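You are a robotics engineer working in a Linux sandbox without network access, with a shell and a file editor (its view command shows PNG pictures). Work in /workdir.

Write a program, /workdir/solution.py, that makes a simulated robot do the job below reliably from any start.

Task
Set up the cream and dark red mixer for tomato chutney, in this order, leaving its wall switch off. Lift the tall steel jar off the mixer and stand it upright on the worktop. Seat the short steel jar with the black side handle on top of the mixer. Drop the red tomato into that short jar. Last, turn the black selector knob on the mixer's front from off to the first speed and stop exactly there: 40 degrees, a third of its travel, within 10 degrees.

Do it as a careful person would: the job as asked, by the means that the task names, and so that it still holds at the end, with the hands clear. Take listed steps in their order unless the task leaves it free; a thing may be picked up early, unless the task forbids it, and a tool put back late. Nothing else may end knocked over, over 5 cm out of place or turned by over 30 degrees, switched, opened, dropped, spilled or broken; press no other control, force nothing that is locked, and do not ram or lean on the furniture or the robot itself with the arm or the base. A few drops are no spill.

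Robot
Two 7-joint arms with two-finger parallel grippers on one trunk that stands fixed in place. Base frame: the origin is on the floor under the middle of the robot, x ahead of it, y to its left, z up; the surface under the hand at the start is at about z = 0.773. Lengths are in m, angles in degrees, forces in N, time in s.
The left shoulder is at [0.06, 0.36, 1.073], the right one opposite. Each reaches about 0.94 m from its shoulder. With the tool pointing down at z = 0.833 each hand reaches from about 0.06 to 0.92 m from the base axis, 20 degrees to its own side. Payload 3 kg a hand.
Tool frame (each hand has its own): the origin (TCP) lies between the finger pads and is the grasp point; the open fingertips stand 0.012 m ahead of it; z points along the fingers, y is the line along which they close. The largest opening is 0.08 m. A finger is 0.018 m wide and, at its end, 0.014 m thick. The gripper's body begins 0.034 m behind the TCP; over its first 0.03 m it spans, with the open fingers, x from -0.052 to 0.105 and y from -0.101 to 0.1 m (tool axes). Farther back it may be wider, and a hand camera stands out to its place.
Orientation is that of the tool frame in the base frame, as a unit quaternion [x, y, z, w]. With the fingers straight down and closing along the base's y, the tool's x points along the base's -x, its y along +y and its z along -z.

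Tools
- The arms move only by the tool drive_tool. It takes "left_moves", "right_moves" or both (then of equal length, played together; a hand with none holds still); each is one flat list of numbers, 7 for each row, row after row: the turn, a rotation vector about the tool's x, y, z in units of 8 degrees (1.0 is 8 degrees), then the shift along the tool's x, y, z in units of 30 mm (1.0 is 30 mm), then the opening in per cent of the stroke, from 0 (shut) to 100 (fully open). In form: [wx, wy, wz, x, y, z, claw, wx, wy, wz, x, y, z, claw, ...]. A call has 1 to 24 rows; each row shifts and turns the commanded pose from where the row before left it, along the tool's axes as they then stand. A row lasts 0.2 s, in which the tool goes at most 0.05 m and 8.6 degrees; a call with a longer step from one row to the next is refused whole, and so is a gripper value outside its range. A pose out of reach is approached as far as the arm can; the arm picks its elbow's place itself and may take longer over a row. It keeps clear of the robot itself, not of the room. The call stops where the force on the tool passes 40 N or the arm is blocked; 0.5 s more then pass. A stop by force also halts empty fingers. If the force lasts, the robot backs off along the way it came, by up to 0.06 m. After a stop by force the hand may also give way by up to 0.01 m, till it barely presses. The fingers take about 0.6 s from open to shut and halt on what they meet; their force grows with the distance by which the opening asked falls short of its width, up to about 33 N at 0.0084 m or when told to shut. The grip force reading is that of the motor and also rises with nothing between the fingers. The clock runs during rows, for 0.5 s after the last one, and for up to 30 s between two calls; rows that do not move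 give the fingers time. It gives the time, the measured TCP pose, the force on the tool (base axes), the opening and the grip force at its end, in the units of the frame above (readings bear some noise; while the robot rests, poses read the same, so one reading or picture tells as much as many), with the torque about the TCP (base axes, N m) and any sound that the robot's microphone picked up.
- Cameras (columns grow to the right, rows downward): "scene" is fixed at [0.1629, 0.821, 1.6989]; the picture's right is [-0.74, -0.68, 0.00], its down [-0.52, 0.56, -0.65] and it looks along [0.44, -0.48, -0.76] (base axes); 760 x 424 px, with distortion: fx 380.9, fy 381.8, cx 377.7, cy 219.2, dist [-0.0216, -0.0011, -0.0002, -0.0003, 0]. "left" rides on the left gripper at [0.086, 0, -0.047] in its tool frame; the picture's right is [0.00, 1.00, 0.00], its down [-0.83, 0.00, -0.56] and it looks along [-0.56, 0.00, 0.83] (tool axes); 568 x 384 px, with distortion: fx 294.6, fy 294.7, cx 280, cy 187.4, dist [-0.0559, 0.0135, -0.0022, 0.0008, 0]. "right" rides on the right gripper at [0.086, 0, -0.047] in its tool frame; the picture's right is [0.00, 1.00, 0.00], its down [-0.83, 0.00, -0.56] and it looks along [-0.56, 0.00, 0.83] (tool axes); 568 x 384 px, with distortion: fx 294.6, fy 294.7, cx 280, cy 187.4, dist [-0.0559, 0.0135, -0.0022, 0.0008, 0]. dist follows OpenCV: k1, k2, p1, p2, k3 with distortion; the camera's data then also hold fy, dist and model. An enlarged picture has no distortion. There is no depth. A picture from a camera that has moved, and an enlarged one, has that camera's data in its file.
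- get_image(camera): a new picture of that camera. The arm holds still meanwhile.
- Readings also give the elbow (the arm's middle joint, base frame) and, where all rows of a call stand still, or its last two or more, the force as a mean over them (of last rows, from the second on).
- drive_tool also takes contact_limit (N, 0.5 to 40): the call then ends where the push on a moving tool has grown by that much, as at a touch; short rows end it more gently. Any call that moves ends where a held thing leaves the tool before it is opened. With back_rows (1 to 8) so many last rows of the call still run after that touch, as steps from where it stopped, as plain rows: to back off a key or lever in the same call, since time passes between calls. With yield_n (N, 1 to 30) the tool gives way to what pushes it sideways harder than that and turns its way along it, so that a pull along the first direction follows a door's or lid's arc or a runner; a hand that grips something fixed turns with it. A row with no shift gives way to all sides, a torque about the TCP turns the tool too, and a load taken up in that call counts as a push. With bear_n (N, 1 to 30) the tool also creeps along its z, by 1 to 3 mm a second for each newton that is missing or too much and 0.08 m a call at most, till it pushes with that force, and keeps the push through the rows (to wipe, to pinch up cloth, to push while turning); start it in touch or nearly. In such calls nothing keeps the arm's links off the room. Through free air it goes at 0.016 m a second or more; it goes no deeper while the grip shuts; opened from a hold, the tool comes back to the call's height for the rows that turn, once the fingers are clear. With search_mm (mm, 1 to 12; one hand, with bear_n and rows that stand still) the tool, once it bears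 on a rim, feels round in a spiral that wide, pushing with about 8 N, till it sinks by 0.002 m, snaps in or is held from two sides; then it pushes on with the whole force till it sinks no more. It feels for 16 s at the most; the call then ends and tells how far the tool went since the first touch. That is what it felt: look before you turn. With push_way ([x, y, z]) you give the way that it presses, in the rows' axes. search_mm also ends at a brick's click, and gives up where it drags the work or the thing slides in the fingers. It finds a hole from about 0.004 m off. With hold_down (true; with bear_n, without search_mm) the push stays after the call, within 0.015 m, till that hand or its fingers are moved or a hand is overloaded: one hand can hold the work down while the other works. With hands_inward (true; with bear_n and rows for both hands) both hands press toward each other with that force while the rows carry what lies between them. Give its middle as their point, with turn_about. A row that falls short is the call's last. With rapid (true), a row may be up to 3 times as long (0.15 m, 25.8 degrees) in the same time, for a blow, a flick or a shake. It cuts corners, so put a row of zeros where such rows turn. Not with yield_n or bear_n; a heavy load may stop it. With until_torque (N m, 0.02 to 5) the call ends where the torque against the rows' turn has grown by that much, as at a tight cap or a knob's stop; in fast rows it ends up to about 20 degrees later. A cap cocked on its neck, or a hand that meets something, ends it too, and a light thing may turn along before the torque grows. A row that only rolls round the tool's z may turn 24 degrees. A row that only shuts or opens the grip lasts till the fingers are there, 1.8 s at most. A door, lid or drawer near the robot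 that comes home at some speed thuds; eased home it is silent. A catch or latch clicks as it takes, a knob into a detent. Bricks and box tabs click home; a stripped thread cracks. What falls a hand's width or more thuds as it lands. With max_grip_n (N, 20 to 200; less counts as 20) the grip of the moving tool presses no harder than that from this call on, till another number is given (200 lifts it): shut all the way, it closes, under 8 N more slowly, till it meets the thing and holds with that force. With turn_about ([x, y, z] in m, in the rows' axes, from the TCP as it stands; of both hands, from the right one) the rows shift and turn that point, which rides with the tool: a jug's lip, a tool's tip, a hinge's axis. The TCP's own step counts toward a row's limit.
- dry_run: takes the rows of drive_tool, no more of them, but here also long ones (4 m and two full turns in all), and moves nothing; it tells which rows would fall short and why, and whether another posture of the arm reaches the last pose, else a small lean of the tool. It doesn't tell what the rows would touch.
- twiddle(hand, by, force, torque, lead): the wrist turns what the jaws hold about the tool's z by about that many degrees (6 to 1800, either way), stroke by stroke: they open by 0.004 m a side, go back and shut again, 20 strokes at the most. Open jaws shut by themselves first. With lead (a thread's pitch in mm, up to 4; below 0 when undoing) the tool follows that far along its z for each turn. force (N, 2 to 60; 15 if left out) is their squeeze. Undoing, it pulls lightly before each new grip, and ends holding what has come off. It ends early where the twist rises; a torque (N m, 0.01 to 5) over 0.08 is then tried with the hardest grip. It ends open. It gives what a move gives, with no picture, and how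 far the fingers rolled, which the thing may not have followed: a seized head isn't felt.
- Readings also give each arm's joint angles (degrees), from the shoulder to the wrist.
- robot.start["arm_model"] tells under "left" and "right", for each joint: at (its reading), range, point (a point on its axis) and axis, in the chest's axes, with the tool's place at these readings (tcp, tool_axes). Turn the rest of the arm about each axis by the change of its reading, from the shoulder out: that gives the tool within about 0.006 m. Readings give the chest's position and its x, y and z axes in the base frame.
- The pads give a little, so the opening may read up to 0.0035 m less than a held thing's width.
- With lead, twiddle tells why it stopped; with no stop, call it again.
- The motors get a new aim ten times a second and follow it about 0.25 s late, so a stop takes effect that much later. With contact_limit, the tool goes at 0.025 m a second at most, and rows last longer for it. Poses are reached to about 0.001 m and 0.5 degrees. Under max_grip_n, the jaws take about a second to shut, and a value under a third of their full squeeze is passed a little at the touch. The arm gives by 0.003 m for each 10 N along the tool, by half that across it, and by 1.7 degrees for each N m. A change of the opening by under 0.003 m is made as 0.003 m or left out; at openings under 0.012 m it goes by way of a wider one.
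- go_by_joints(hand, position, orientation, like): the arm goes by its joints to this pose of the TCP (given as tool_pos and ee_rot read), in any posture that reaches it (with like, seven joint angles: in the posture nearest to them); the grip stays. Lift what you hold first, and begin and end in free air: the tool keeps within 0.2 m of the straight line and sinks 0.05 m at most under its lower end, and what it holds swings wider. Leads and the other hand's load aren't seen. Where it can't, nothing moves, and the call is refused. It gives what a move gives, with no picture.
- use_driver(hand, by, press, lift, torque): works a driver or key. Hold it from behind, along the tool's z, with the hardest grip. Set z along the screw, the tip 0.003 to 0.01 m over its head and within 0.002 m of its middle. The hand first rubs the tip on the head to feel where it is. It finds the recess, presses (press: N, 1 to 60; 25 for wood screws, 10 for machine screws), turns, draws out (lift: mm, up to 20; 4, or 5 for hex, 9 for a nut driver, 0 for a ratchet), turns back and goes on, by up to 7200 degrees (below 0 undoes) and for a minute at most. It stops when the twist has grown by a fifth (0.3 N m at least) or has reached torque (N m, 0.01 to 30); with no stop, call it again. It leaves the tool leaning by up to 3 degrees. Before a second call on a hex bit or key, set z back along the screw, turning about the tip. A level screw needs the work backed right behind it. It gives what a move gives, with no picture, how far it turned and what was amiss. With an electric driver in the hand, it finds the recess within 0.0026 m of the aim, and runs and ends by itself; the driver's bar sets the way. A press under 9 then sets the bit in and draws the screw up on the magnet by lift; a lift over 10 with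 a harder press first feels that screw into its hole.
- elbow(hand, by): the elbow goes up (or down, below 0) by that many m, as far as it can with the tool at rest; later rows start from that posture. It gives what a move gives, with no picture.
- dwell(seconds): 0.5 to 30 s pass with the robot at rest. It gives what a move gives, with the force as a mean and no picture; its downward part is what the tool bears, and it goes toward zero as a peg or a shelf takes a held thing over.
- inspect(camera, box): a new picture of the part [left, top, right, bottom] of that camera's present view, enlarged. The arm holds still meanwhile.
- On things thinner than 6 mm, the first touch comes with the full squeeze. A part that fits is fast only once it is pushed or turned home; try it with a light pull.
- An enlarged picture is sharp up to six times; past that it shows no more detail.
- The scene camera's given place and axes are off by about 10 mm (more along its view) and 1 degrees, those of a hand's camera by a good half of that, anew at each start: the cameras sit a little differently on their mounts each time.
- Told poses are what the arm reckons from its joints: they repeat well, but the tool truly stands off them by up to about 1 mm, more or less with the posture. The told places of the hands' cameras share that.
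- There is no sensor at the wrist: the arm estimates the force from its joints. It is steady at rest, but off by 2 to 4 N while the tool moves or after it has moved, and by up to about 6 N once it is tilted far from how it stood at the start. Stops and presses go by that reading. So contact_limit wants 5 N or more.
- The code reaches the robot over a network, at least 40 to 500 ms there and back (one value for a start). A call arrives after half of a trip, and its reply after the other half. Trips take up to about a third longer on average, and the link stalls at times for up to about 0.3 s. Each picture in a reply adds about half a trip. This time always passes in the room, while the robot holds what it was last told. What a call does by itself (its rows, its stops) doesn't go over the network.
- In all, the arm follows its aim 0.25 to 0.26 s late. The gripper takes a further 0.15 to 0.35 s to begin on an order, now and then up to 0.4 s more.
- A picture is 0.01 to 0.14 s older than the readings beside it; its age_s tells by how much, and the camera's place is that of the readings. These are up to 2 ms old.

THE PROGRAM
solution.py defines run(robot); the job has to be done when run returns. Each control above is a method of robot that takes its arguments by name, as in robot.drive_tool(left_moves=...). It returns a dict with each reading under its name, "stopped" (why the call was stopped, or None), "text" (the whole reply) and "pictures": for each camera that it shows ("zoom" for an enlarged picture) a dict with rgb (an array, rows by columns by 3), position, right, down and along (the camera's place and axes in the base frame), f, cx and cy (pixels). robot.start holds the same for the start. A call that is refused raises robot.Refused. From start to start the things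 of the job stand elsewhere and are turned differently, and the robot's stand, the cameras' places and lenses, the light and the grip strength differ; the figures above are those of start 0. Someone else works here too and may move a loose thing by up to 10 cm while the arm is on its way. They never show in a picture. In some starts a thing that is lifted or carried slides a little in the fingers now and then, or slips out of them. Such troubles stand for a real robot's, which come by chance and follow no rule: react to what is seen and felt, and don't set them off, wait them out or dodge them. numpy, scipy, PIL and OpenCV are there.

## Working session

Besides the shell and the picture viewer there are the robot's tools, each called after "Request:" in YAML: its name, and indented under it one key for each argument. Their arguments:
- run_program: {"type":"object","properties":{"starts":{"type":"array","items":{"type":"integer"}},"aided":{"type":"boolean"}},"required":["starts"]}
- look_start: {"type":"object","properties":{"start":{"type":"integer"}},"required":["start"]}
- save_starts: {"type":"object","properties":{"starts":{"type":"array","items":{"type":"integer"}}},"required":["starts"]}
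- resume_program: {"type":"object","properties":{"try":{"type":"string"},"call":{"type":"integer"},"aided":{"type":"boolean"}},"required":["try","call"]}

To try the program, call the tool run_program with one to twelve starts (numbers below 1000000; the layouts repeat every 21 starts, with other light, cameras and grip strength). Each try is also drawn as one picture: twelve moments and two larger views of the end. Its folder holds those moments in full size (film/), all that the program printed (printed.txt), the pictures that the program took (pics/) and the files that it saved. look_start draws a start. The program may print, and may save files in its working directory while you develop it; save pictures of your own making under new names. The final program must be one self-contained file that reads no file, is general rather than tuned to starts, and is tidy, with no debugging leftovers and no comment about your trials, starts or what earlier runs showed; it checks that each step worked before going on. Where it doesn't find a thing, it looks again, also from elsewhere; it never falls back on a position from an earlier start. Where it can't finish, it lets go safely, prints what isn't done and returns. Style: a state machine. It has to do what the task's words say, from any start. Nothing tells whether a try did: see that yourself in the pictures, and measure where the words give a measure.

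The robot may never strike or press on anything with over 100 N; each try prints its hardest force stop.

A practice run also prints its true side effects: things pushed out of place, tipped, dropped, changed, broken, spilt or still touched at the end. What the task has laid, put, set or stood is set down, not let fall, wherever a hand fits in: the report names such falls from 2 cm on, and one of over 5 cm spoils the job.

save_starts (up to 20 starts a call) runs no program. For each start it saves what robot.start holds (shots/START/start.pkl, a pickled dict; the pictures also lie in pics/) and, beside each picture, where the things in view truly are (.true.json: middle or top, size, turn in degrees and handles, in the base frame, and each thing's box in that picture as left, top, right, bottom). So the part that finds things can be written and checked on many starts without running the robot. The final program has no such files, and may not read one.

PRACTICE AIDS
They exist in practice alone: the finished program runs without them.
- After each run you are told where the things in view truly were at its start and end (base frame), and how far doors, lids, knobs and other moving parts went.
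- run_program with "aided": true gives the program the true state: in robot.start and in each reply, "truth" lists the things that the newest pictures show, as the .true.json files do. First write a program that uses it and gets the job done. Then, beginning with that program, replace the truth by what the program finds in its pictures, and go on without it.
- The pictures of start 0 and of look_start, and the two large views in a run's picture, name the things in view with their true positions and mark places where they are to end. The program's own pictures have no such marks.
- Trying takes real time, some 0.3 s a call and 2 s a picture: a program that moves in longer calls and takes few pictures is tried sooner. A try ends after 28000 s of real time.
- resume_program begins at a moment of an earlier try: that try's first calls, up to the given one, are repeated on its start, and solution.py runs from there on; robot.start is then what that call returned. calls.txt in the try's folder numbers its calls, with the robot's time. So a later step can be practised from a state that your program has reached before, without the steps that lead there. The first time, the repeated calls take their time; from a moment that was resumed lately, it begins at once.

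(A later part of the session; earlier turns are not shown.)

```bash
cd /workdir && ls && wc -l src/* && cat src/a_base.py src/b_view.py src/c_mixer.py
```

```text
__pycache__
build.sh
dev
old
pics
runs
shots
solution.py
src
start0
view
  194 src/a_base.py
  136 src/b_view.py
  108 src/c_mixer.py
  176 src/d_things.py
  107 src/e_room.py
  143 src/f_arm.py
  110 src/g_plan.py
  319 src/h_job.py
 1293 total
import copy
from collections import namedtuple
from types import SimpleNamespace

import cv2
import numpy as np
from scipy import ndimage
from scipy.optimize import least_squares
from scipy.spatial.transform import Rotation

UP = np.array([0.0, 0.0, 1.0])
ROUGH_WORKTOP = 0.773
STROKE = 0.08
CAMERA_AT = np.array([0.086, 0.0, -0.047])
CAMERA_TILT = 34.2


# ---------------------------------------------------------------- geometry

def turn(axis, degrees):
    """Rotation matrices about a unit axis; axes and angles broadcast."""
    vector = np.radians(degrees)[..., None] * np.asarray(axis, float)
    matrix = Rotation.from_rotvec(vector.reshape(-1, 3)).as_matrix()
    return matrix.reshape(vector.shape + (3,))


def attitude(heading, pitch, roll=0.0):
    """Tool axes for fingers that point `pitch` below level; at roll 180 the camera is on top."""
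    return turn(UP, heading) @ turn([0, 1, 0], np.add(pitch, 90.0)) @ turn(UP, roll)


def level(heading):
    angle = np.radians(heading)
    return np.stack([np.cos(angle), np.sin(angle), 0 * angle], -1)


def bearing(vector):
    return np.degrees(np.arctan2(vector[..., 1], vector[..., 0]))


def wrap(degrees):
    return (degrees + 180.0) % 360.0 - 180.0


def norm(vector):
    return np.linalg.norm(vector, axis=-1)


def unit(vector):
    return vector / np.maximum(norm(vector), 1e-9)[..., None]


def rotation_vector(matrix):
    return Rotation.from_matrix(np.array(matrix).reshape(-1, 3, 3)).as_rotvec().reshape(matrix.shape[:-1])


def combinations(*axes):
    return [grid.ravel() for grid in np.meshgrid(*axes, indexing="ij")]


def span(half, step):
    return step * np.arange(-round(half / step), round(half / step) + 1)


def vectors(x, y, z):
    return np.stack(np.broadcast_arrays(x, y, z), -1).astype(float)


class Pose:
    """An origin and three axes (as columns); both may be stacks of many."""

    def __init__(self, origin, axes):
        shape = np.broadcast_shapes(np.shape(origin)[:-1], np.shape(axes)[:-2])
        self.origin = np.broadcast_to(np.asarray(origin, float), shape + (3,))
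        self.axes = np.broadcast_to(axes, shape + (3, 3))

    def __getitem__(self, index):
        return Pose(self.origin[index], self.axes[index])

    def __matmul__(self, other):
        return Pose(self.place(other.origin), self.axes @ other.axes)

    @property
    def heading(self):
        return bearing(self.axes[..., 0])

    @property
    def tilt(self):
        return np.degrees(np.arccos(np.clip(self.axes[..., 2, 2], -1.0, 1.0)))

    def place(self, local):
        return self.origin + np.einsum("...ij,...j->...i", self.axes, np.asarray(local, float))

    def local(self, points):
        return np.einsum("...ji,...j->...i", self.axes, points - self.origin)

    def inverse(self):
        return Pose(self.local(np.zeros(3)), np.swapaxes(self.axes, -1, -2))

    def shifted(self, shift):
        return Pose(self.origin + shift, self.axes)

    def raised(self, height):
        return self.shifted(vectors(0.0, 0.0, height))

    def turned(self, rotation, pivot):
        return Pose(pivot, rotation) @ self.shifted(-pivot)

    def towards(self, other, part):
        twist = np.degrees(rotation_vector(other.axes @ np.swapaxes(self.axes, -1, -2)))
        return Pose(self.origin + part * (other.origin - self.origin),
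                    turn(unit(twist), part * norm(twist)) @ self.axes)


def upright(foot, heading=0.0):
    return Pose(foot, turn(UP, heading))


def viewing_pose(target, distance, heading, dip, roll):
    """The tool pose whose camera looks at `target` from `distance` away, `dip` below level."""
    camera = attitude(heading, dip, roll)
    axes = camera @ turn([0, 1, 0], CAMERA_TILT)
    return Pose(target - np.asarray(distance)[..., None] * camera[..., 2] - axes @ CAMERA_AT, axes)


# ---------------------------------------------------------------- arm model

class Chain:
    """Kinematics of one arm, for many postures at once (radians)."""

    def __init__(self, start, hand):
        model = start["arm_model"][hand]
        chest, origin = np.array(start["chest axes"]), np.array(start["chest position"])
        self.zero = np.radians(model["at"])
        self.low, self.high = np.radians(model["range"]).T
        self.points = np.array(model["point"]) @ chest + origin
        self.axes = unit(np.array(model["axis"]) @ chest)
        self.tcp = np.array(model["tcp"]) @ chest + origin
        self.tool = (np.array(model["tool_axes"]) @ chest).T
        self.shoulder = self.points[0]

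    def forward(self, q):
        """The tool's pose, and a point and the axis of each joint."""
        steps = turn(self.axes, np.degrees(q - self.zero))
        spin, shift = np.broadcast_to(np.eye(3), q.shape[:-1] + (3, 3)), 0.0
        points, axes = [], []
        for i, point in enumerate(self.points):
            points.append(spin @ point + shift)
            axes.append(spin @ self.axes[i])
            spin = spin @ steps[..., i, :, :]
            shift = points[-1] - spin @ point
        return Pose(spin @ self.tcp + shift, spin @ self.tool), np.stack(points, -2), np.stack(axes, -2)

    def approach(self, q, goal, rounds, tidy=0.0):
        """Least joint motion towards the poses; `tidy` also draws the elbow upright."""
        for _ in range(rounds):
            tool, points, spins = self.forward(q)
            twist = rotation_vector(goal.axes @ np.swapaxes(tool.axes, -1, -2))
            error = np.concatenate([goal.origin - tool.origin, 0.2 * twist], -1)
            columns = np.concatenate([np.cross(spins, tool.origin[..., None, :] - points), 0.2 * spins], -1)
            jacobian = np.swapaxes(columns, -1, -2)
            wish = -tidy * q * [0, 0, 1, 0, 0, 0, 0]
            rest = error[..., None] - jacobian @ wish[..., None]
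            step = wish + (columns @ np.linalg.solve(jacobian @ columns + 1e-4 * np.eye(6), rest))[..., 0]
            step /= np.maximum(1.0, np.abs(step).max(-1, keepdims=True) / 0.5)
            q = np.clip(q + step, self.low, self.high)
        return q, norm(error)

    def ease(self, q, error=0.0):
        """Degrees left to the nearest joint stop, straight elbow or straight wrist."""
        room = np.degrees(np.minimum(q - self.low, self.high - q).min(-1))
        room = np.minimum(room, np.degrees(q[..., 3]) - 27.0)
        room = np.minimum(room, np.degrees(q[..., 5]))
        return np.where(error < 0.002, room, -90.0)

    def solve(self, goal):
        """The easiest elbow-up posture for each pose, and its ease."""
        q = np.zeros((3,) + goal.origin.shape[:-1] + (7,)) + np.radians([0.0, 10, 0, 100, 0, 70, 0])
        q[..., 0] = self.axes[0, 2] * np.radians(bearing(goal.origin - self.shoulder))
        q.T[6] = np.radians([-170.0, -70.0, 30.0])
        q, _ = self.approach(q, goal, 14, tidy=0.7)
        q, error = self.approach(q, goal, 4)
        ease = self.ease(q, error)
        return np.choose(ease.argmax(0)[..., None], q), ease.max(0)

    def follow(self, path):
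        """Postures along a list of poses, and the least ease on the way."""
        q, ease = self.solve(path[0])
        postures = []
        for goal in path:
            q, error = self.approach(q, goal, 4)
            postures.append(q)
            ease = np.minimum(ease, self.ease(q, error))
        return np.array(postures), ease


# ---------------------------------------------------------------- pictures

class View:
    """A picture and its camera. `mount` (turn, shift) corrects how the camera sits."""

    def __init__(self, picture, mount):
        self.rgb = np.asarray(picture["rgb"], np.float32)
        self.told_at = np.array(picture["position"], float)
        self.told_axes = np.array([picture[name] for name in ("right", "down", "along")], float)
        self.focal = np.array([picture["f"], picture.get("fy", picture["f"])], float)
        self.middle = np.array([picture["cx"], picture["cy"]], float)
        self.lens = np.array(picture.get("dist", np.zeros(5)), float)
        self.size = np.array(self.rgb.shape[1::-1])
        self.mount = mount
        self.grey = self.rgb.mean(2)
        spread = np.ptp(self.rgb, axis=2) / (self.rgb.max(2) + 1.0)
        neutral = (spread < 0.35) & (self.grey > 25) & (self.grey < 240)
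        cast = self.rgb[neutral].mean(0) if neutral.any() else np.ones(3)
        self.rgb = self.rgb * (cast.mean() / cast).astype(np.float32)
        self.red = self.rgb[..., 0] - self.rgb[..., 1]
        self.shade = np.log(self.grey + 15.0)

    def camera(self, mount=None):
        mount = self.mount if mount is None else mount
        axes = Rotation.from_rotvec(mount[:3]).as_matrix() @ self.told_axes
        return self.told_at + mount[3:] @ self.told_axes, axes

    @property
    def at(self):
        return self.camera()[0]

    def project(self, points, mount=None):
        at, axes = self.camera(mount)
        local = (points - at) @ axes.T
        depth = np.maximum(local[..., 2], 1e-3)
        x, y = np.clip(local[..., 0] / depth, -1.6, 1.6), np.clip(local[..., 1] / depth, -1.6, 1.6)
        k1, k2, p1, p2, k3 = self.lens
        r = x * x + y * y
        radial = 1 + r * (k1 + r * (k2 + r * k3))
        bent = [x * radial + 2 * p1 * x * y + p2 * (r + 2 * x * x),
                y * radial + p1 * (r + 2 * y * y) + 2 * p2 * x * y]
        return self.middle + self.focal * np.stack(bent, -1)

    def rays(self, pixels):
        flat = (np.reshape(pixels, (-1, 1, 2)) - self.middle) / self.focal
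        flat = cv2.undistortPoints(flat, np.eye(3), self.lens)[:, 0]
        return unit(np.c_[flat, np.ones(len(flat))] @ self.camera()[1])

    def scale(self, point):
        """Pixels to the metre at a point."""
        at, axes = self.camera()
        return self.focal[0] / max((point - at) @ axes[2], 0.02)

    def inside(self, pixels, border=2):
        return ((pixels >= border) & (pixels <= self.size - 1 - border)).all(-1)

    def lay_out(self, image, points):
        """The image's values at a grid of points; NaN where they are out of sight."""
        pixels = self.project(points).astype(np.float32)
        return cv2.remap(image, pixels, None, cv2.INTER_LINEAR, borderValue=np.nan)

    def trace(self, pose, edges):
        """Pixels of a thing's edges (points, tangents), and the way across them from left to right."""
        points, tangents = edges
        pixels = self.project(pose.place(points))
        along = unit(self.project(pose.place(points + 1e-4 * tangents)) - pixels)
        return pixels, np.stack([-along[..., 1], along[..., 0]], -1)


def sample(image, pixels):
    return ndimage.map_coordinates(image, [pixels[..., 1], pixels[..., 0]], order=1, mode="nearest")


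def blur(image, sigma):
    return cv2.GaussianBlur(image, (0, 0), sigma)


def step_across(image, pixels, across, gap):
    """How much an image rises over edges, between `gap` pixels before and behind them."""
    smooth = blur(image, 0.4 * gap)
    return sample(smooth, pixels + gap * across) - sample(smooth, pixels - gap * across)


def circle(radius, height, count=72):
    """Points of a level circle about the z axis, with their tangents."""
    around = np.arange(count) * 360.0 / count
    return radius * level(around) + height * UP, level(around + 90.0)


def line(start, end, count):
    return np.linspace(start, end, count), np.tile(unit(np.subtract(end, start)), (count, 1))


def joined(curves):
    return [np.concatenate(part) for part in zip(*curves)]


def rise(image, sections):
    slope = ndimage.gaussian_filter1d(sample(image, sections), 2.0, order=1, mode="nearest")
    return np.maximum(slope, 0.0)


def dark_to_light(view, sections):
    return rise(view.grey, sections)


def red_to_cream(view, sections):
    return np.sqrt(rise(view.rgb[..., 1], sections) * rise(-view.red, sections))


class Sighting:
    """Where one picture shows a thing's edges, looked for within `reach` of where `pose` has them."""

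    def __init__(self, view, pose, edges, reach, change, tolerance):
        pixels, across = view.trace(pose, edges)
        scale = view.scale(pose.place(edges[0].mean(0)))
        offsets = span(max(reach * scale, 3.0), 0.5)
        response = change(view, pixels[:, None] + offsets[:, None] * across[:, None])
        best = response[:, 1:-1].argmax(1) + 1
        before, top, after = (response[np.arange(len(best)), best + k] for k in (-1, 0, 1))
        part = np.clip(0.5 * (after - before) / np.maximum(2 * top - before - after, 1e-6), -1, 1)
        pixels = pixels + (offsets[best] + 0.5 * part)[:, None] * across
        clear = (top > 2.0) & (top >= before) & (top >= after) & view.inside(pixels, 4)
        self.view, self.pose, self.noise = view, pose, max(tolerance * scale, 0.5)
        self.points, self.pixels, self.across = edges[0][clear], pixels[clear], across[clear]

    def misfit(self, pose, mount=None):
        offset = self.view.project(pose.place(self.points), mount) - self.pixels
        return (offset * self.across).sum(1) / self.noise


def tame(misfit, width):
    """Misfits squashed so that least squares pays little heed to outliers."""
    return np.sign(misfit) * width * np.sqrt(np.log1p((misfit / width) ** 2))


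# ---------------------------------------------------------------- the mixer
# Its pose has the origin at its foot and the x axis from its front to its back.

SEAT_HEIGHT = 0.160
SEAT_RADIUS = 0.056
COLLAR_RADIUS = 0.0678
COLLAR_TOP = 0.182
KNOB = np.array([-0.121, 0.0, 0.068])
KNOB_FACE = np.array([-0.126, 0.0, 0.068])
DIM = dict(cr=0.0679, ch=0.1595, br=0.1011, bp=2.7567, bh=0.0321, d1r=0.0301, d1x=-0.0933, d2r=0.0292, d2x=-0.0995, fx=0.0081, fi=0.0506, fo=0.0557, ft=0.0101, s0=0.0565, s1=0.0633)


def mixer_borders(view, mixer):
    """The mixer's borders that face the camera, each with red on its left and cream on its right."""
    D = DIM
    collar, collar_way = circle(D['cr'], D['ch'])
    square, _ = circle(1.0, 0.0)
    band = D['br'] * square / (np.abs(square) ** D['bp']).sum(1, keepdims=True) ** (1 / D['bp'])
    band_way = unit(np.roll(band, 1, 0) - np.roll(band, -1, 0))
    spoke = circle(1.0, 0.0, 36)[0][:, ::-1]
    dial_way = np.cross([-1, 0, 0], spoke)
    points, tangents, facing = joined([(collar, collar_way, np.cross(collar_way, UP)),
                                       (band + D['bh'] * UP, band_way, np.cross(UP, band_way)),
                                       (D['d1r'] * spoke + [D['d1x'], 0, KNOB[2]], dial_way, spoke),
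                                       (D['d2r'] * spoke + [D['d2x'], 0, KNOB[2]], dial_way, -spoke)])
    seen = (facing * unit(mixer.local(view.at) - points)).sum(1) > 0.12
    return points[seen], tangents[seen]


def match_mixer(view, guess, reach, step, turns):
    """The mixer pose on a grid round `guess` that suits the picture best, and its score."""
    shifts = vectors(*combinations(span(reach[0], step), span(reach[1], step)), 0.0)
    gap = max(1.5, 0.7 * step * view.scale(guess.origin))
    best = guess, 0.0
    for extra in turns:
        mixer = upright(guess.origin, guess.heading + extra)
        pixels, across = view.trace(mixer.shifted(shifts[:, None]), mixer_borders(view, mixer))
        change = np.minimum(-step_across(view.red, pixels, across, gap) / 25.0,
                            step_across(view.rgb[..., 1], pixels, across, gap) / 60.0)
        score = (np.clip(change, 0, 1) * view.inside(pixels)).mean(1)
        if score.max() > best[1]:
            best = mixer.shifted(shifts[score.argmax()]), score.max()
    return best


def fit_mixer(sightings, guess, width, mount=None, fingers=()):
    """The mixer pose that suits the sightings; given a `mount`, that is calibrated as well."""
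    def mixer_at(x):
        return upright(guess.origin + 0.01 * x[:3], guess.heading + 5.0 * x[3])

    def misfits(x):
        trial = None if mount is None else 0.007 * x[4:]
        edges = [s.misfit(mixer_at(x), trial) for s in sightings] + [s.misfit(s.pose, trial) for s in fingers]
        return np.concatenate([tame(np.concatenate(edges), width), 0.3 * x[:4], 2.0 * x[4:]])

    x = least_squares(misfits, np.zeros(4) if mount is None else np.r_[np.zeros(4), mount / 0.007]).x
    if mount is not None:
        mount[:] = 0.007 * x[4:]
    return mixer_at(x)


def sight_mixer(view, guess):
    """The mixer's borders and pose in one picture, near `guess`; None if they are not there."""
    mixer, _ = match_mixer(view, guess, (0.12, 0.12), 0.008, [0])
    mixer, _ = match_mixer(view, mixer, (0.012, 0.012), 0.003, span(20, 4))
    for reach in (0.006, 0.004, 0.003):
        sighting = Sighting(view, mixer, mixer_borders(view, mixer), reach, red_to_cream, 0.0005)
        mixer = sighting.pose = fit_mixer([sighting], mixer, 3.0)
    return sighting if (np.abs(sighting.misfit(mixer)) < 3.0).sum() >= 30 else None


def find_mixer(views):
    """A first pose of the mixer from any pictures that may show it."""
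    ahead = upright([0.8, 0.0, ROUGH_WORKTOP])
    matches = [(*match_mixer(view, ahead, (0.3, 0.75), 0.012, [0]), view) for view in views]
    for mixer, score, view in sorted(matches, key=lambda match: -match[1]):
        sighting = sight_mixer(view, mixer) if score > 0.15 else None
        if sighting:
            return sighting.pose
    return None


def finger_edges(side):
    """The outline of an open finger's light back in the tool's axes, with the light on its right."""
    D = DIM; x = D['fx']
    points, tangents = joined([line([x, D['fi'], -0.002], [x, D['fi'], 0.010], 12),
                               line([x, 0.0502, D['ft']], [x, 0.0528, D['ft']], 8),
                               line([x, D['fo'], 0.010], [x, D['fo'], -0.001], 12),
                               line([x, D['s0'], -0.005], [x, D['s1'], -0.015], 10)])
    return points * [1, side, 1], side * tangents * [1, side, 1]


def sight_fingers(views, tool):
    """Both open fingers, against the darkest background that the views offer; `tool` goes with the last."""
    view = copy.copy(views[-1])
    view.grey = np.min([each.grey for each in views], 0)
    shifts = vectors(0.0, *combinations(span(0.016, 0.0008), span(0.024, 0.0008)))
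    trials = Pose(tool.place(shifts), tool.axes)
    sightings = []
    for edges in map(finger_edges, (-1, 1)):
        pixels, across = view.trace(trials[:, None], edges)
        score = (np.tanh(step_across(view.grey, pixels, across, 3.0) / 25.0) * view.inside(pixels)).mean(1)
        if score.max() > 0.6:
            sightings.append(Sighting(view, trials[score.argmax()], edges, 0.0012, dark_to_light, 0.0002))
            sightings[-1].pose = tool
    return sightings
```

```bash
cd /workdir && cat src/d_things.py src/e_room.py
```

```text
# ---------------------------------------------------------------- jars, tomato and knob
# A jar's pose has the origin at its foot and the x axis towards its handle.

Ring = namedtuple("Ring", "radius height")
SHORT_RIM, TALL_RIM = Ring(0.055, 0.105), Ring(0.0675, 0.169)
WALL_RADIUS = 0.0500
LID_DOME = 0.189
TOMATO_RADIUS = 0.0265
TOMATO_MIDDLE = 0.020
JAR = dict(ro=0.055, ri=0.0515, lo=0.102, li=0.104, hi=0.105, fb=0.052, ft=0.0525, fh=0.03)


def find_ring(views, ring, around, reach, step=0.0015, least=0.45):
    """The foot of the upright thing near `around` that shows this pale ring; None if there is none."""
    offsets = vectors(span(reach[0] + ring.radius, step)[:, None], span(reach[1] + ring.radius, step), 0.0)
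    grid = around.place(offsets) + ring.height * UP
    spokes = vectors(span(ring.radius + 0.004, step)[:, None], span(ring.radius + 0.004, step), 0.0)
    edge = np.exp(-0.5 * ((norm(spokes) - ring.radius - 0.0005) / 0.001) ** 2)
    band = np.abs(norm(spokes) - ring.radius + 0.005) < 0.003
    scores = []
    for view in views:
        pale = blur(np.log(view.rgb.min(2) + 15.0), max(0.5 * step * view.scale(grid.mean((0, 1))), 0.5))
        slope = np.stack(np.gradient(blur(view.lay_out(pale, grid), 0.0015 / step), step), -1)
        slope = np.nan_to_num(slope / (norm(slope)[..., None] + 20.0))
        outward = sum(cv2.filter2D(slope[..., k], -1, edge * unit(spokes)[..., k] / edge.sum()) for k in (0, 1))
        tint = np.nan_to_num(view.lay_out(np.ptp(view.rgb, axis=2) / (view.rgb.max(2) + 20.0), grid))
        scores.append(-outward - cv2.filter2D(np.maximum(tint - 0.15, 0), -1, 1.5 * band / band.sum()))
    score = np.sort(scores, 0)[-3:].mean(0)
    trace("ring", ring.radius, round(float(score.max()), 2))
    if score.max() < least:
        return None
    peak = norm(offsets - offsets.reshape(-1, 3)[score.argmax()]) < 0.005
    return around.place(np.average(offsets[peak], 0, np.maximum(score[peak] - 0.85 * score.max(), 0)))


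def find_handle(views, foot):
    """The heading of the short jar's handle, from its two edges and those of the blade in line with it."""
    headings = np.arange(0.0, 360.0, 2.0)
    bars = [(np.arange(0.060, 0.095, 0.003), 0.0072, 0.088), (span(0.026, 0.002), 0.0045, 0.038)]
    score = 0.0
    for view in views:
        shade = blur(view.shade, max(0.0005 * view.scale(foot), 0.6))
        for radii, half_width, height in bars:
            sides = np.multiply.outer([half_width - 0.0015, half_width + 0.0015], [-1.0, 1.0])
            points = vectors(radii[:, None], sides[..., None, None], height)
            inner, outer = sample(shade, view.project(upright(foot, headings).place(points)))
            left, right = np.abs(np.tanh((outer - inner) / 0.15).mean(1))
            score = score + np.sqrt(left * right) + 0.25 * (left + right)
    return headings[score.argmax()]


def outline(camera, if_facing, if_averted):
    """The outline of a band between two rings, as seen from `camera` in the band's own axes."""
    (first, tangents), (second, _) = circle(*if_facing), circle(*if_averted)
    outward = np.cross(tangents, second - first) * (if_averted.height - if_facing.height)
    return np.where((outward * (camera - first)).sum(1, keepdims=True) > 0, first, second), tangents


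def rim_match(view, jars, gap):
    """How well each of many poses of the short jar puts its rolled rim on a bright band of the picture."""
    camera = jars.local(view.at).mean(0)
    outer = outline(camera, Ring(JAR['ro'], JAR['lo']), Ring(JAR['ro'], JAR['hi']))
    inner = outline(camera, Ring(JAR['ri'], JAR['hi']), Ring(JAR['ri'], JAR['li']))
    score = 0.0
    for (points, tangents), weight in ((outer, -0.55), (inner, 0.45)):
        shown = view.inside(view.project(jars[:20, None].place(points))).any(0)
        pixels, across = view.trace(jars[:, None], (points[shown], tangents[shown]))
        seen = view.inside(pixels)
        steps = np.tanh(step_across(view.shade, pixels, across, gap) / 0.5)
        score = score + weight * (steps * seen).sum(1) / (seen.sum(1) + 2.0)
    return score


def foot_match(view, jars, gap):
    """How well each of many poses of the short jar puts its foot on the border between black and the mixer."""
    camera = jars.local(view.at).mean(0)
    points, tangents = outline(camera, Ring(JAR['fb'], 0.0), Ring(JAR['ft'], JAR['fh']))
    near = np.abs(wrap(bearing(points) - bearing(camera))) < 45.0
    pixels, across = view.trace(jars[:, None], (points[near], tangents[near]))
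    light = np.log(np.clip(view.rgb[..., 0] + view.red, 30.0, 140.0))
    return np.tanh(step_across(light, pixels, across, gap) / 0.8).mean(1)


def search(rate, spread, count):
    """The numbers that `rate` likes best, and their score, by a random search that narrows down."""
    random = np.random.default_rng(0)
    trials = random.normal(0.0, spread, (count, len(spread)))
    for gap in np.geomspace(3.5, 1.3, 16):
        score = rate(trials, gap)
        best = trials[np.argsort(-score)[:60]]
        steps = random.multivariate_normal(0 * best[0], 0.6 * np.cov(best.T) + np.diag(spread) ** 2 / 2000.0, 600)
        trials = np.r_[best, best[random.integers(30, size=len(steps))] + steps]
    return best[:10].mean(0), score.max()


def fit_held_jar(view, tool, guess):
    """The pose of the short jar over the mixer, where it may have slid and swung in the fingers; None if unseen."""
    across, axis = tool.axes[:, 1], guess.axes[:, 2]
    along = unit(np.cross(across, axis))

    def moved(x):
        swing = turn(across, x[..., 0]) @ turn(along, x[..., 1])
        return guess.shifted(x[..., 2:] @ [axis, along, across]).turned(swing, tool.origin)

    def rate(trials, gap):
        jars = moved(trials)
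        wall, lean = norm(jars.local(tool.origin)[:, :2]) - WALL_RADIUS, jars.axes[..., 2] @ across
        strain = (wall / 0.002) ** 2 + (lean / 0.08) ** 2
        return rim_match(view, jars, 2.0 * gap) + foot_match(view, jars, 1.2 * gap) - 0.02 * strain

    x, score = search(rate, [9.0, 3.5, 0.008, 0.005, 0.001], 20000)
    trace("fit", score, rim_match(view, moved(x)[None], 2.6), foot_match(view, moved(x)[None], 1.5))
    return moved(x) if score > 0.6 else None


def fit_standing_jar(views, guess, reach, rise=0.0005, tilt=0.3):
    """The pose of the short jar by its rim, about as far from `guess` as the other figures say; None if unseen."""
    def moved(x):
        swing = turn([1, 0, 0], x[..., 3]) @ turn([0, 1, 0], x[..., 4])
        return guess.turned(swing, guess.place(SHORT_RIM.height * UP)).shifted(x[..., :3])

    def rate(trials, gap):
        return np.mean([rim_match(view, moved(trials), gap) for view in views], 0) - 0.0001 * moved(trials).tilt ** 2

    x, score = search(rate, [reach, reach, rise, tilt, tilt], 6000)
    trace("standing", score, x)
    return moved(x) if score > 0.35 else None


def tomato_red(view):
    red, green, blue = np.moveaxis(blur(view.rgb, 0.8), -1, 0)
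    return (red > 1.55 * np.maximum(green, blue) + 8.0) & (np.abs(green - blue - 0.04 * red) < 0.15 * red)


def find_tomato(views, worktop):
    """The middle of the round red patch of a tomato's size on which most views agree; None if there is none."""
    found = []
    for view in views:
        mask = ndimage.binary_opening(ndimage.binary_fill_holes(tomato_red(view)), iterations=2)
        for contour in cv2.findContours(mask.astype(np.uint8), cv2.RETR_EXTERNAL, cv2.CHAIN_APPROX_NONE)[0]:
            rays = view.rays(cv2.convexHull(contour).astype(float))
            axis = unit(np.linalg.lstsq(rays, np.ones(len(rays)), rcond=None)[0])
            distance = (worktop + TOMATO_MIDDLE - view.at[2]) / min(axis[2], -1e-3)
            radii = distance * norm(np.cross(rays, axis)) / TOMATO_RADIUS
            if len(radii) >= 8 and abs(radii.mean() - 1.0) < 0.2 and radii.std() < 0.12:
                found.append(view.at + distance * axis)
    found = np.reshape(found, (-1, 3))
    together = norm(found[:, None] - found) < 0.008
    if not len(found) or together.sum(1).max() < min(2, len(views)):
        return None
    return found[together[together.sum(1).argmax()]].mean(0)


def tomato_in_jar(view, foot):
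    x, y = span(0.036, 0.002)[:, None], span(0.036, 0.002)
    red = view.lay_out((view.red > 0.25 * view.rgb[..., 0] + 6.0).astype(np.float32), foot + vectors(x, y, 0.06))
    trace("red share", np.nan_to_num(red)[np.hypot(x, y) < 0.036].mean())
    return np.nan_to_num(red)[np.hypot(x, y) < 0.036].mean() > 0.08


def read_knob(view, mixer):
    """Degrees by which the white mark on the knob's face is turned clockwise from upright; None if unseen."""
    face = vectors(0.0, span(0.016, 0.0002)[:, None], span(0.016, 0.0002))
    pale = np.nan_to_num(view.lay_out(view.rgb.min(2), mixer.place(KNOB_FACE + face))) * (norm(face) < 0.016)
    labels, count = ndimage.label(pale > 0.5 * (pale.max() + np.median(pale)) + 5.0)
    if not count:
        return None
    mark = face[labels == 1 + np.bincount(labels.ravel())[1:].argmax()]
    _, sizes, ways = np.linalg.svd(mark - mark.mean(0), full_matrices=False)
    trace("mark", len(mark), sizes / np.sqrt(len(mark)), mark.mean(0))
    if len(mark) < 60 or sizes[0] < 2.0 * sizes[1]:
        return None
    way = ways[0] * np.sign(ways[0] @ mark.mean(0))
    return np.degrees(np.arctan2(-way[1], way[2]))


# ---------------------------------------------------------------- what stands on the worktop

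CELL = 0.01
GRID_X, GRID_Y, GRID_Z = np.arange(-0.70, 0.20, CELL), np.arange(-0.62, 0.66, CELL), np.arange(0.0, 0.83, CELL)
GRID = vectors(GRID_X[:, None], GRID_Y, 0.0)
LAYERS = np.r_[-0.78, -0.4, -0.2, -0.12, -0.06, 0.0, np.arange(0.02, 0.39, 0.012)]


def texture(view):
    """Local contrast of a hand camera's picture; NaN where the open fingers show."""
    contrast = np.tanh((blur(view.shade, 1.3) - blur(view.shade, 6.0)) / 0.15)
    columns, rows = ((np.arange(view.size[k]) - view.middle[k]) / view.focal[k] for k in (0, 1))
    contrast[(rows[:, None] > 0.30) & (np.abs(columns) > 0.28)] = np.nan
    return contrast


def sweep(view, views, textures, worktop):
    """Heights above the worktop of what `view` shows, at a third of its size; NaN where unsure."""
    columns, rows = np.meshgrid(np.arange(1, view.size[0], 3), np.arange(1, view.size[1], 3))
    rays = view.rays(np.stack([columns, rows], -1)).reshape(rows.shape + (3,))
    own, agreement = textures[view][rows, columns], []
    for height in LAYERS:
        points = view.at + rays * (worktop + height - view.at[2]) / np.minimum(rays[..., 2:], -0.1)
        matches = []
        for other in (other for other in views if other is not view):
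            seen = cv2.remap(textures[other], other.project(points).astype(np.float32), None,
                             cv2.INTER_LINEAR, borderValue=np.nan)
            blind = np.isnan(seen + own)
            a, b = np.where(blind, 0, seen), np.where(blind, 0, own)
            match = 2 * blur(a * b, 2.0) / (blur(a * a + b * b, 2.0) + 0.004)
            matches.append(np.where(blur(blind.astype(np.float32), 1.4) > 0.1, 0, match))
        agreement.append(np.sort(matches, 0)[-2:].mean(0))
    return np.where(np.max(agreement, 0) > 0.65, LAYERS[np.argmax(agreement, 0)], np.nan).astype(np.float32)


def relief(views, mixer):
    """On the grid: how high things stand, and where there is worktop."""
    textures = {view: texture(view) for view in views}
    on, through = np.zeros((2, len(LAYERS)) + GRID.shape[:2])
    for view in views:
        heights = sweep(view, views, textures, mixer.origin[2])
        for k in np.flatnonzero(LAYERS >= 0):
            pixels = (view.project(mixer.place(GRID + LAYERS[k] * UP)) - 1.0) / 3.0
            seen = cv2.remap(heights, pixels.astype(np.float32), None, cv2.INTER_NEAREST, borderValue=np.nan)
            on[k] += np.abs(seen - LAYERS[k]) < 0.013
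            through[k] += seen < LAYERS[k] - 0.013
    solid = (on >= 2) & (on > through)
    pieces, _ = ndimage.label(solid & (LAYERS > 0.025)[:, None, None], np.ones((3, 3, 3)))
    sizeable = (pieces > 0) & (np.bincount(pieces.ravel())[pieces] >= 20)
    heights = (sizeable * (LAYERS - 0.008)[:, None, None]).max(0)
    level_top = np.pad(solid[LAYERS == 0][0] | (heights > 0), 8)
    level_top = ndimage.binary_closing(ndimage.binary_opening(level_top, iterations=2), iterations=5)
    return heights, ndimage.binary_fill_holes(level_top)[8:-8, 8:-8]


# Things of known shape as upright cylinders: x in the thing's own axes, radius, height.
MIXER_SHAPE = [(0.0, 0.104, 0.05), (0.0, 0.094, 0.11), (0.0, 0.083, 0.16), (0.0, 0.068, COLLAR_TOP)]
KNOB_SHAPE = [(-0.105, 0.024, 0.09)]
TALL_SHAPE = [(0.0, 0.071, 0.19), (0.0, 0.018, 0.213), (0.095, 0.025, 0.165)]
HANDLE_SHAPE = [(0.068, 0.012, 0.096), (0.092, 0.013, 0.096)]
SHORT_SHAPE = [(0.0, 0.055, 0.107)] + HANDLE_SHAPE
TOMATO_SHAPE = [(0.0, 0.028, 0.046)]
WALL, HEADROOM = 0.145, 0.815


def posts(shape, pose):
    """A shape's cylinders where `pose` puts them, each as the middle of its top and its radius."""
    return [(pose.place([x, 0.0, height]), radius) for x, radius, height in shape] if pose else []


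def post_distance(points, top, radius):
    beside, above = norm((points - top)[..., :2]) - radius, (points - top)[..., 2]
    return np.hypot(np.maximum(beside, 0), np.maximum(above, 0)) + np.minimum(np.maximum(beside, above), 0)


class Room:
    """Distances to what stands round the mixer: a relief of the clutter, and posts for the known things."""

    def __init__(self, mixer, heights=np.zeros(GRID.shape[:2])):
        self.frame, self.posts = mixer, []
        x, y = GRID[..., :1], GRID[..., 1:2]
        shelf, hood = x > -0.05, (x > -0.33) & (y < -0.2)
        solid = (GRID_Z <= heights[..., None] + 0.004) | (x > WALL) | ((GRID_Z > HEADROOM) & (shelf | hood))
        self.field = ndimage.distance_transform_edt(~solid, CELL)

    def plus(self, *more):
        room = copy.copy(self)
        room.posts = sum(more, self.posts)
        return room

    def distance(self, points):
        cells = (self.frame.local(points) - [GRID_X[0], GRID_Y[0], 0.0]) / CELL
        distance = ndimage.map_coordinates(self.field, np.moveaxis(cells, -1, 0), order=1, mode="nearest")
        for post in self.posts:
            distance = np.minimum(distance, post_distance(points, *post))
        return distance


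def clutter(heights, mixer, known):
    """A relief without the known things, slimmed by the margin that stereo matching adds."""
    heights = ndimage.grey_erosion(heights, 3)
    for top, radius in known:
        near = norm((mixer.place(GRID) - top)[..., :2]) < radius + 0.032
        heights = np.where(near & (heights < mixer.local(top)[2] + 0.03), 0.0, heights)
    return heights
```

```bash
cd /workdir && cat src/f_arm.py src/g_plan.py
```

```text
# ---------------------------------------------------------------- moving an arm

class Setback(Exception):
    """A step did not go as planned."""


# Balls that cover the hand in the tool's axes: x, y, z, radius, the clearance wanted, the way that the jaws move it.
HAND_BALLS = np.array(
    [(0.0, side * y, z, radius, 0.008, side) for side in (-1, 1) for y, z, radius in ((0.007, 0.003, 0.011), (0.013, -0.02, 0.014))]
    + [(0.0, y, z, radius, 0.02, 0) for y in span(0.078, 0.039) for z, radius in ((-0.058, 0.025), (-0.085, 0.03))]
    + [(-0.028, 0.0, -0.062, 0.024, 0.02, 0), (0.048, 0.0, -0.065, 0.025, 0.02, 0), (0.084, 0.0, -0.06, 0.027, 0.02, 0)]
    + [(0.0, 0.0, z, 0.056, 0.035, 0) for z in (-0.135, -0.185, -0.235)])
RADII = np.r_[HAND_BALLS[:, 3], 0.065, 0.065, 0.08, 0.08, 0.09]
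WANTED = np.r_[HAND_BALLS[:, 4], np.full(5, 0.04)]


class Arm:
    """One arm with its gripper and camera."""

    def __init__(self, robot, hand):
        self.robot, self.hand, self.side = robot, hand, 1.0 if hand == "left" else -1.0
        self.chain, self.mount = Chain(robot.start, hand), np.zeros(6)
        self.note(robot.start)
        self.aim, self.opening = self.pose, min(self.width, STROKE)

    def note(self, reply):
        def reading(name):
            return reply[self.hand + "_" + name]

        self.pose = Pose(reading("tool_pos"), Rotation.from_quat(reading("ee_rot")).as_matrix())
        self.posture = np.radians(reading("joint angles"))
        self.width, self.squeeze = reading("width"), reading("grip_force")
        return reply

    def bearing(self, point):
        return bearing(point - self.chain.shoulder)

    def balls(self, postures, opening):
        """Middles of the balls that cover hand, wrist and forearm."""
        tool, points, axes = self.chain.forward(postures)
        hand = HAND_BALLS[:, :3] + vectors(0.0, 0.5 * opening * HAND_BALLS[:, 5], 0.0)
        hand = tool.origin[..., None, :] + hand @ np.swapaxes(tool.axes, -1, -2)
        elbow, wrist, across = points[..., 3, :], points[..., 5, :], 0.05 * axes[..., 5, :]
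        arm = [wrist + across, wrist - across] + [wrist + part * (elbow - wrist) for part in (0.3, 0.65, 1.0)]
        return np.concatenate([hand, np.stack(arm, -2)], -2)

    def drive(self, steps, **options):
        rows = [float(x) for step in steps for x in (*step, 100.0 * self.opening / STROKE)]
        return self.note(self.robot.drive_tool(**{self.hand + "_moves": rows}, **options))

    def glide(self, goal, pace, **options):
        """Eases along a straight line at up to `pace` metres a row; tells why it stopped short, if it did."""
        start = self.aim
        shift, twist = goal.origin - start.origin, np.degrees(rotation_vector(start.axes.T @ goal.axes))
        count = int(1.6 * max(norm(shift) / pace, norm(twist) / min(2.0 + 150.0 * pace, 8.0))) + 1
        calls = -(-count // 24)
        ramp = 0.5 - 0.5 * np.cos(np.linspace(0.0, np.pi, -(-count // calls) + 1))
        for call in range(calls):
            parts = (call + ramp) / calls
            reply = self.drive([(b - a) * np.r_[twist / 8.0, shift @ start.towards(goal, a).axes / 0.03]
                                for a, b in zip(parts, parts[1:])], **options)
            if "out of reach" in reply["text"]:
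                self.aim = self.pose
                raise Setback("a pose was out of reach")
            if reply["stopped"]:
                part = (self.pose.origin - start.origin) @ shift / max(shift @ shift, 1e-9)
                self.aim = start.towards(goal, part) if norm(shift) > 0.005 else self.pose
                return reply["stopped"]
        self.aim = goal
        return None

    def move(self, *goals, pace=0.03):
        for goal in goals:
            if self.glide(goal, pace):
                raise Setback("a move was stopped")

    def feel(self, goal):
        """Creeps towards a pose and tells whether it met something; a touch counts once it is felt twice."""
        touch = None
        for _ in range(6):
            stopped = self.glide(goal, 0.005, contact_limit=6.0)
            if not stopped:
                return False
            if "was asked" not in stopped:
                raise Setback("a careful move was stopped")
            if touch is not None and norm(self.pose.origin - touch) < 0.004:
                break
            touch = self.pose.origin
            self.move(self.aim.shifted(0.003 * unit(self.aim.origin - goal.origin)))
        return True

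    def creep(self, goal):
        """Creeps to a pose where nothing should be in the way."""
        if self.feel(goal) and norm(self.pose.origin - goal.origin) > 0.005:
            raise Setback("the hand met something on its way")

    def travel(self, goal, room, *detours):
        """Takes the empty hand to a pose by its joints, directly if that is clear, else by a detour."""
        end, ease = self.chain.solve(goal)
        if ease < 0:
            raise Setback("a pose was out of reach")
        halfway = self.chain.forward(0.5 * (self.posture + end))[0]
        for detour in (None, halfway.raised(0.05), halfway.raised(0.12), *detours):
            stops = [(detour, self.chain.solve(detour)[0]), (goal, end)] if detour else [(goal, end)]
            corners = [self.posture] + [posture for _, posture in stops]
            way = np.concatenate([np.linspace(a, b, 16)[1:] for a, b in zip(corners, corners[1:])])
            margins = ((room.distance(self.balls(way, self.opening)) - RADII) / np.maximum(WANTED, 0.025)).min(1)
            trace("travel", len(stops), margins.min(), ease)
            if margins.min() < min(1.0, margins[0] - 0.2, margins[-1] - 0.2):
                continue
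            try:
                for stop in stops:
                    self.swing(*stop)
                return
            except self.robot.Refused as refusal:
                trace("refused", refusal)
                continue
        raise Setback("no clear way was found")

    def swing(self, goal, posture):
        reply = self.note(self.robot.go_by_joints(
            hand=self.hand, position=goal.origin.tolist(), like=np.degrees(posture).tolist(),
            orientation=Rotation.from_matrix(np.array(goal.axes)).as_quat().tolist()))
        self.aim = self.pose if reply["stopped"] else goal
        if reply["stopped"]:
            raise Setback("a move was stopped")

    def set_jaws(self, opening):
        if abs(opening - self.opening) > 0.001:
            self.opening = opening
            self.drive(np.zeros((2, 6)))

    def look(self):
        return View(self.robot.get_image(camera=self.hand)["pictures"][self.hand], self.mount)

    def enlarge(self, view, middle, radius):
        pixel, half = view.project(middle), radius * view.scale(middle)
        if not view.inside(pixel):
            raise Setback("a thing was out of sight")
        box = np.clip([pixel - half, pixel + half], 0, view.size).astype(int).ravel().tolist()
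        return View(self.robot.inspect(camera=self.hand, box=box)["pictures"]["zoom"], self.mount)


# ---------------------------------------------------------------- choosing grips and ways

LID_OPENING, RIM_OPENING, KNOB_OPENING = 0.06, 0.03, 0.055
PITCHES = np.arange(45.0, 91.0, 5.0)
FIRST_SPEED = 40.0


def comfort(margin):
    """A steep penalty for a margin near zero that fades out beyond one."""
    return -np.exp(-2.5 * np.maximum(margin, -4.0))


class Plans:
    """Candidate ways for the tool, given as named stacks of poses and rated for reach and clearance."""

    def __init__(self, arm, room, opening, liking, **poses):
        self.poses, self.opening = poses, opening
        keys = list(poses.values())
        path = [a.towards(b, part) for a, b in zip(keys, keys[1:]) for part in (0.0, 0.5)] + keys[-1:]
        postures, self.ease = arm.chain.follow(path)
        self.balls = arm.balls(postures, opening)
        self.margin = ((room.distance(self.balls) - RADII) / WANTED).min((0, 2))
        self.merit = comfort(self.ease / 25.0) + comfort(self.margin) + liking

    def best(self, what):
        index = self.merit.argmax()
        trace("plan", what, len(self.merit), self.merit[index], self.ease[index], self.margin[index], [(name, (pose[index].tilt - 90).round(), bearing(pose[index].axes[:, 1]).round()) for name, pose in self.poses.items() if name in ('grip', 'place')])
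        if self.ease[index] < 0 or self.merit[index] < -3.0:
            raise Setback("there is no way to " + what)
        return SimpleNamespace(opening=self.opening, **{name: pose[index] for name, pose in self.poses.items()})

    def merit_beside(self, jars):
        """By how much the best merit changes with the tall jar at each of many places."""
        merits = []
        for index in np.argsort(-self.merit)[:150]:
            balls = self.balls[:, index, :, None]
            distance = np.min([post_distance(balls, *post) for post in posts(TALL_SHAPE, jars)], (0, 1))
            merits.append(self.merit[index] + comfort(((distance.T - RADII) / (WANTED + 0.02)).min(1)))
        return np.max(merits, 0) - self.merit.max()


def carry_margin(room, shape, start, end):
    """How well the underside of a load clears the room on a straight way."""
    feet = joined([circle(radius + 0.01, 0.0, 8)[0] + [x, 0.0, 0.0]] for x, radius, _ in shape)[0]
    return np.min([room.distance(start.towards(end, part)[:, None].place(feet)).min(1)
                   for part in np.linspace(0.0, 1.0, 12)], 0) / 0.03


def tall_jar_plans(arm, room, jar, spots, later):
    """Ways to lift the tall jar by its lid's knob to one of the spots, leaving room for the `later` plans."""
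    swings = span(45, 15)
    spot, swing = combinations(np.arange(len(spots)), swings)
    ends = upright(spots[spot], jar.heading + arm.bearing(spots[spot]) - arm.bearing(jar.origin) + swing)
    liking = sum(plans.merit_beside(ends) for plans in later) - 0.0005 * np.abs(swing)
    for x, radius, _ in TALL_SHAPE:
        girth = ends[:, None].place(circle(radius, 0.04, 12)[0] + [x, 0.0, 0.0])
        liking = liking + comfort((room.distance(girth).min(1) - 0.012) / 0.02)
    liking = liking - 0.15 * norm(ends.origin - jar.origin)
    ranking = np.arange(len(spots)) * len(swings) + liking.reshape(len(spots), -1).argmax(1)
    ranking = ranking[np.argsort(-liking[ranking])]
    end, pitch, skew = combinations(ranking[:80], np.arange(35.0, 86.0, 10.0), [-20.0, 0.0, 20.0])
    low = 0.012 * np.sin(np.radians(pitch)) + 0.009 * np.cos(np.radians(pitch))
    grip = Pose(jar.place(vectors(0, 0, LID_DOME + low + 0.003)), attitude(arm.bearing(jar.origin) + skew, pitch, 180.0))
    rise = max(room.frame.origin[2] + COLLAR_TOP + 0.035 - jar.origin[2], 0.05)
    over = ends[end].raised(jar.origin[2] + rise - ends.origin[0, 2])
    liking = liking[end] + comfort(carry_margin(room, TALL_SHAPE, jar.raised(rise), over)) + 0.002 * np.minimum(pitch - 70, 0)
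    return Plans(arm, room, LID_OPENING, liking, entry=grip.raised(rise), grip=grip, lift=grip.raised(rise),
                 over=over @ jar.inverse() @ grip, place=ends[end] @ jar.inverse() @ grip)


def short_jar_plans(arm, room, jar, seat):
    """Ways to pinch the short jar's wall beside the hand and to carry it onto the seat."""
    pitch, skew, side, end_skew, height = combinations(PITCHES[1:], span(90, 15), [-1.0, 1.0], span(40, 20), [0.07, 0.12])
    heading = arm.bearing(jar.origin) + skew - jar.heading
    depth = 0.037 * np.sin(np.radians(pitch)) - 0.019 * np.cos(np.radians(pitch)) - 0.005
    held = Pose(WALL_RADIUS * level(heading + 90.0 * side) + vectors(0, 0, SHORT_RIM.height - depth),
                attitude(heading, pitch, 180.0))
    seated = upright(seat, arm.bearing(seat) + end_skew - heading)
    lifted = upright(jar.origin, jar.heading).raised(seat[2] + height - jar.origin[2])
    from_handle = np.minimum(np.abs(bearing(held.origin)) - 35.0, np.abs(bearing(held.place(CAMERA_AT))) - 50.0)
    liking = (comfort(from_handle / 20.0) + 12.0 * (np.minimum(depth, 0.027) - 0.027) - 0.3 * height
              + comfort(carry_margin(room, SHORT_SHAPE, lifted, seated.raised(0.06))))
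    grip = jar @ held
    return Plans(arm, room, RIM_OPENING, liking, entry=(lifted @ held).raised(0.03), grip=grip, lift=lifted @ held,
                 over=seated.raised(0.06) @ held, place=seated @ held)


def tomato_plans(arm, room, tomato, seat):
    """Ways to take the tomato round its middle and to bring it into the mouth of the seated jar."""
    pitch, skew, roll, end_pitch, end_roll = combinations(np.arange(60.0, 121.0, 10.0), span(60, 30),
                                                          np.arange(-60.0, 181.0, 30.0), [55.0, 65.0, 80.0], [0.0, 165.0])
    grip = Pose(tomato + 0.002 * UP, attitude(arm.bearing(tomato) + skew, pitch, arm.side * roll))
    place = Pose(seat + (SHORT_RIM.height - 0.005) * UP, attitude(arm.bearing(seat), end_pitch, arm.side * end_roll))
    lift = grip.raised(place.origin[:, 2] + 0.065 - grip.origin[:, 2])
    slant = np.abs(grip.axes[:, 2, 1])
    liking = -0.003 * (np.abs(pitch - 90.0) + 85.0 - end_pitch) - 0.5 * slant - 0.001 * np.abs(roll - end_roll)
    return Plans(arm, room, STROKE, liking, entry=lift, grip=grip, lift=lift, over=place.raised(0.065), place=place)


def knob_plans(arm, room, mixer, by):
    """Ways to take the knob between the fingers, from the front and above, and to turn it `by` degrees."""
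    pitch, lean = combinations(PITCHES[:-3], span(20, 5))
    knob, axis = mixer.place(KNOB), mixer.axes[:, 0]
    grip = Pose(knob, turn(axis, lean - 0.5 * by) @ attitude(mixer.heading, pitch))
    turned = grip.turned(turn(axis, by), knob)
    near, clear = (pose.shifted(-0.06 * pose.axes[..., 2]) for pose in (grip, turned))
    return Plans(arm, room, KNOB_OPENING, -0.003 * np.abs(pitch - 58.0) - 0.002 * np.abs(lean),
                 entry=near.raised(0.2), near=near, grip=grip, turned=turned, clear=clear, leave=clear.raised(0.2))
```

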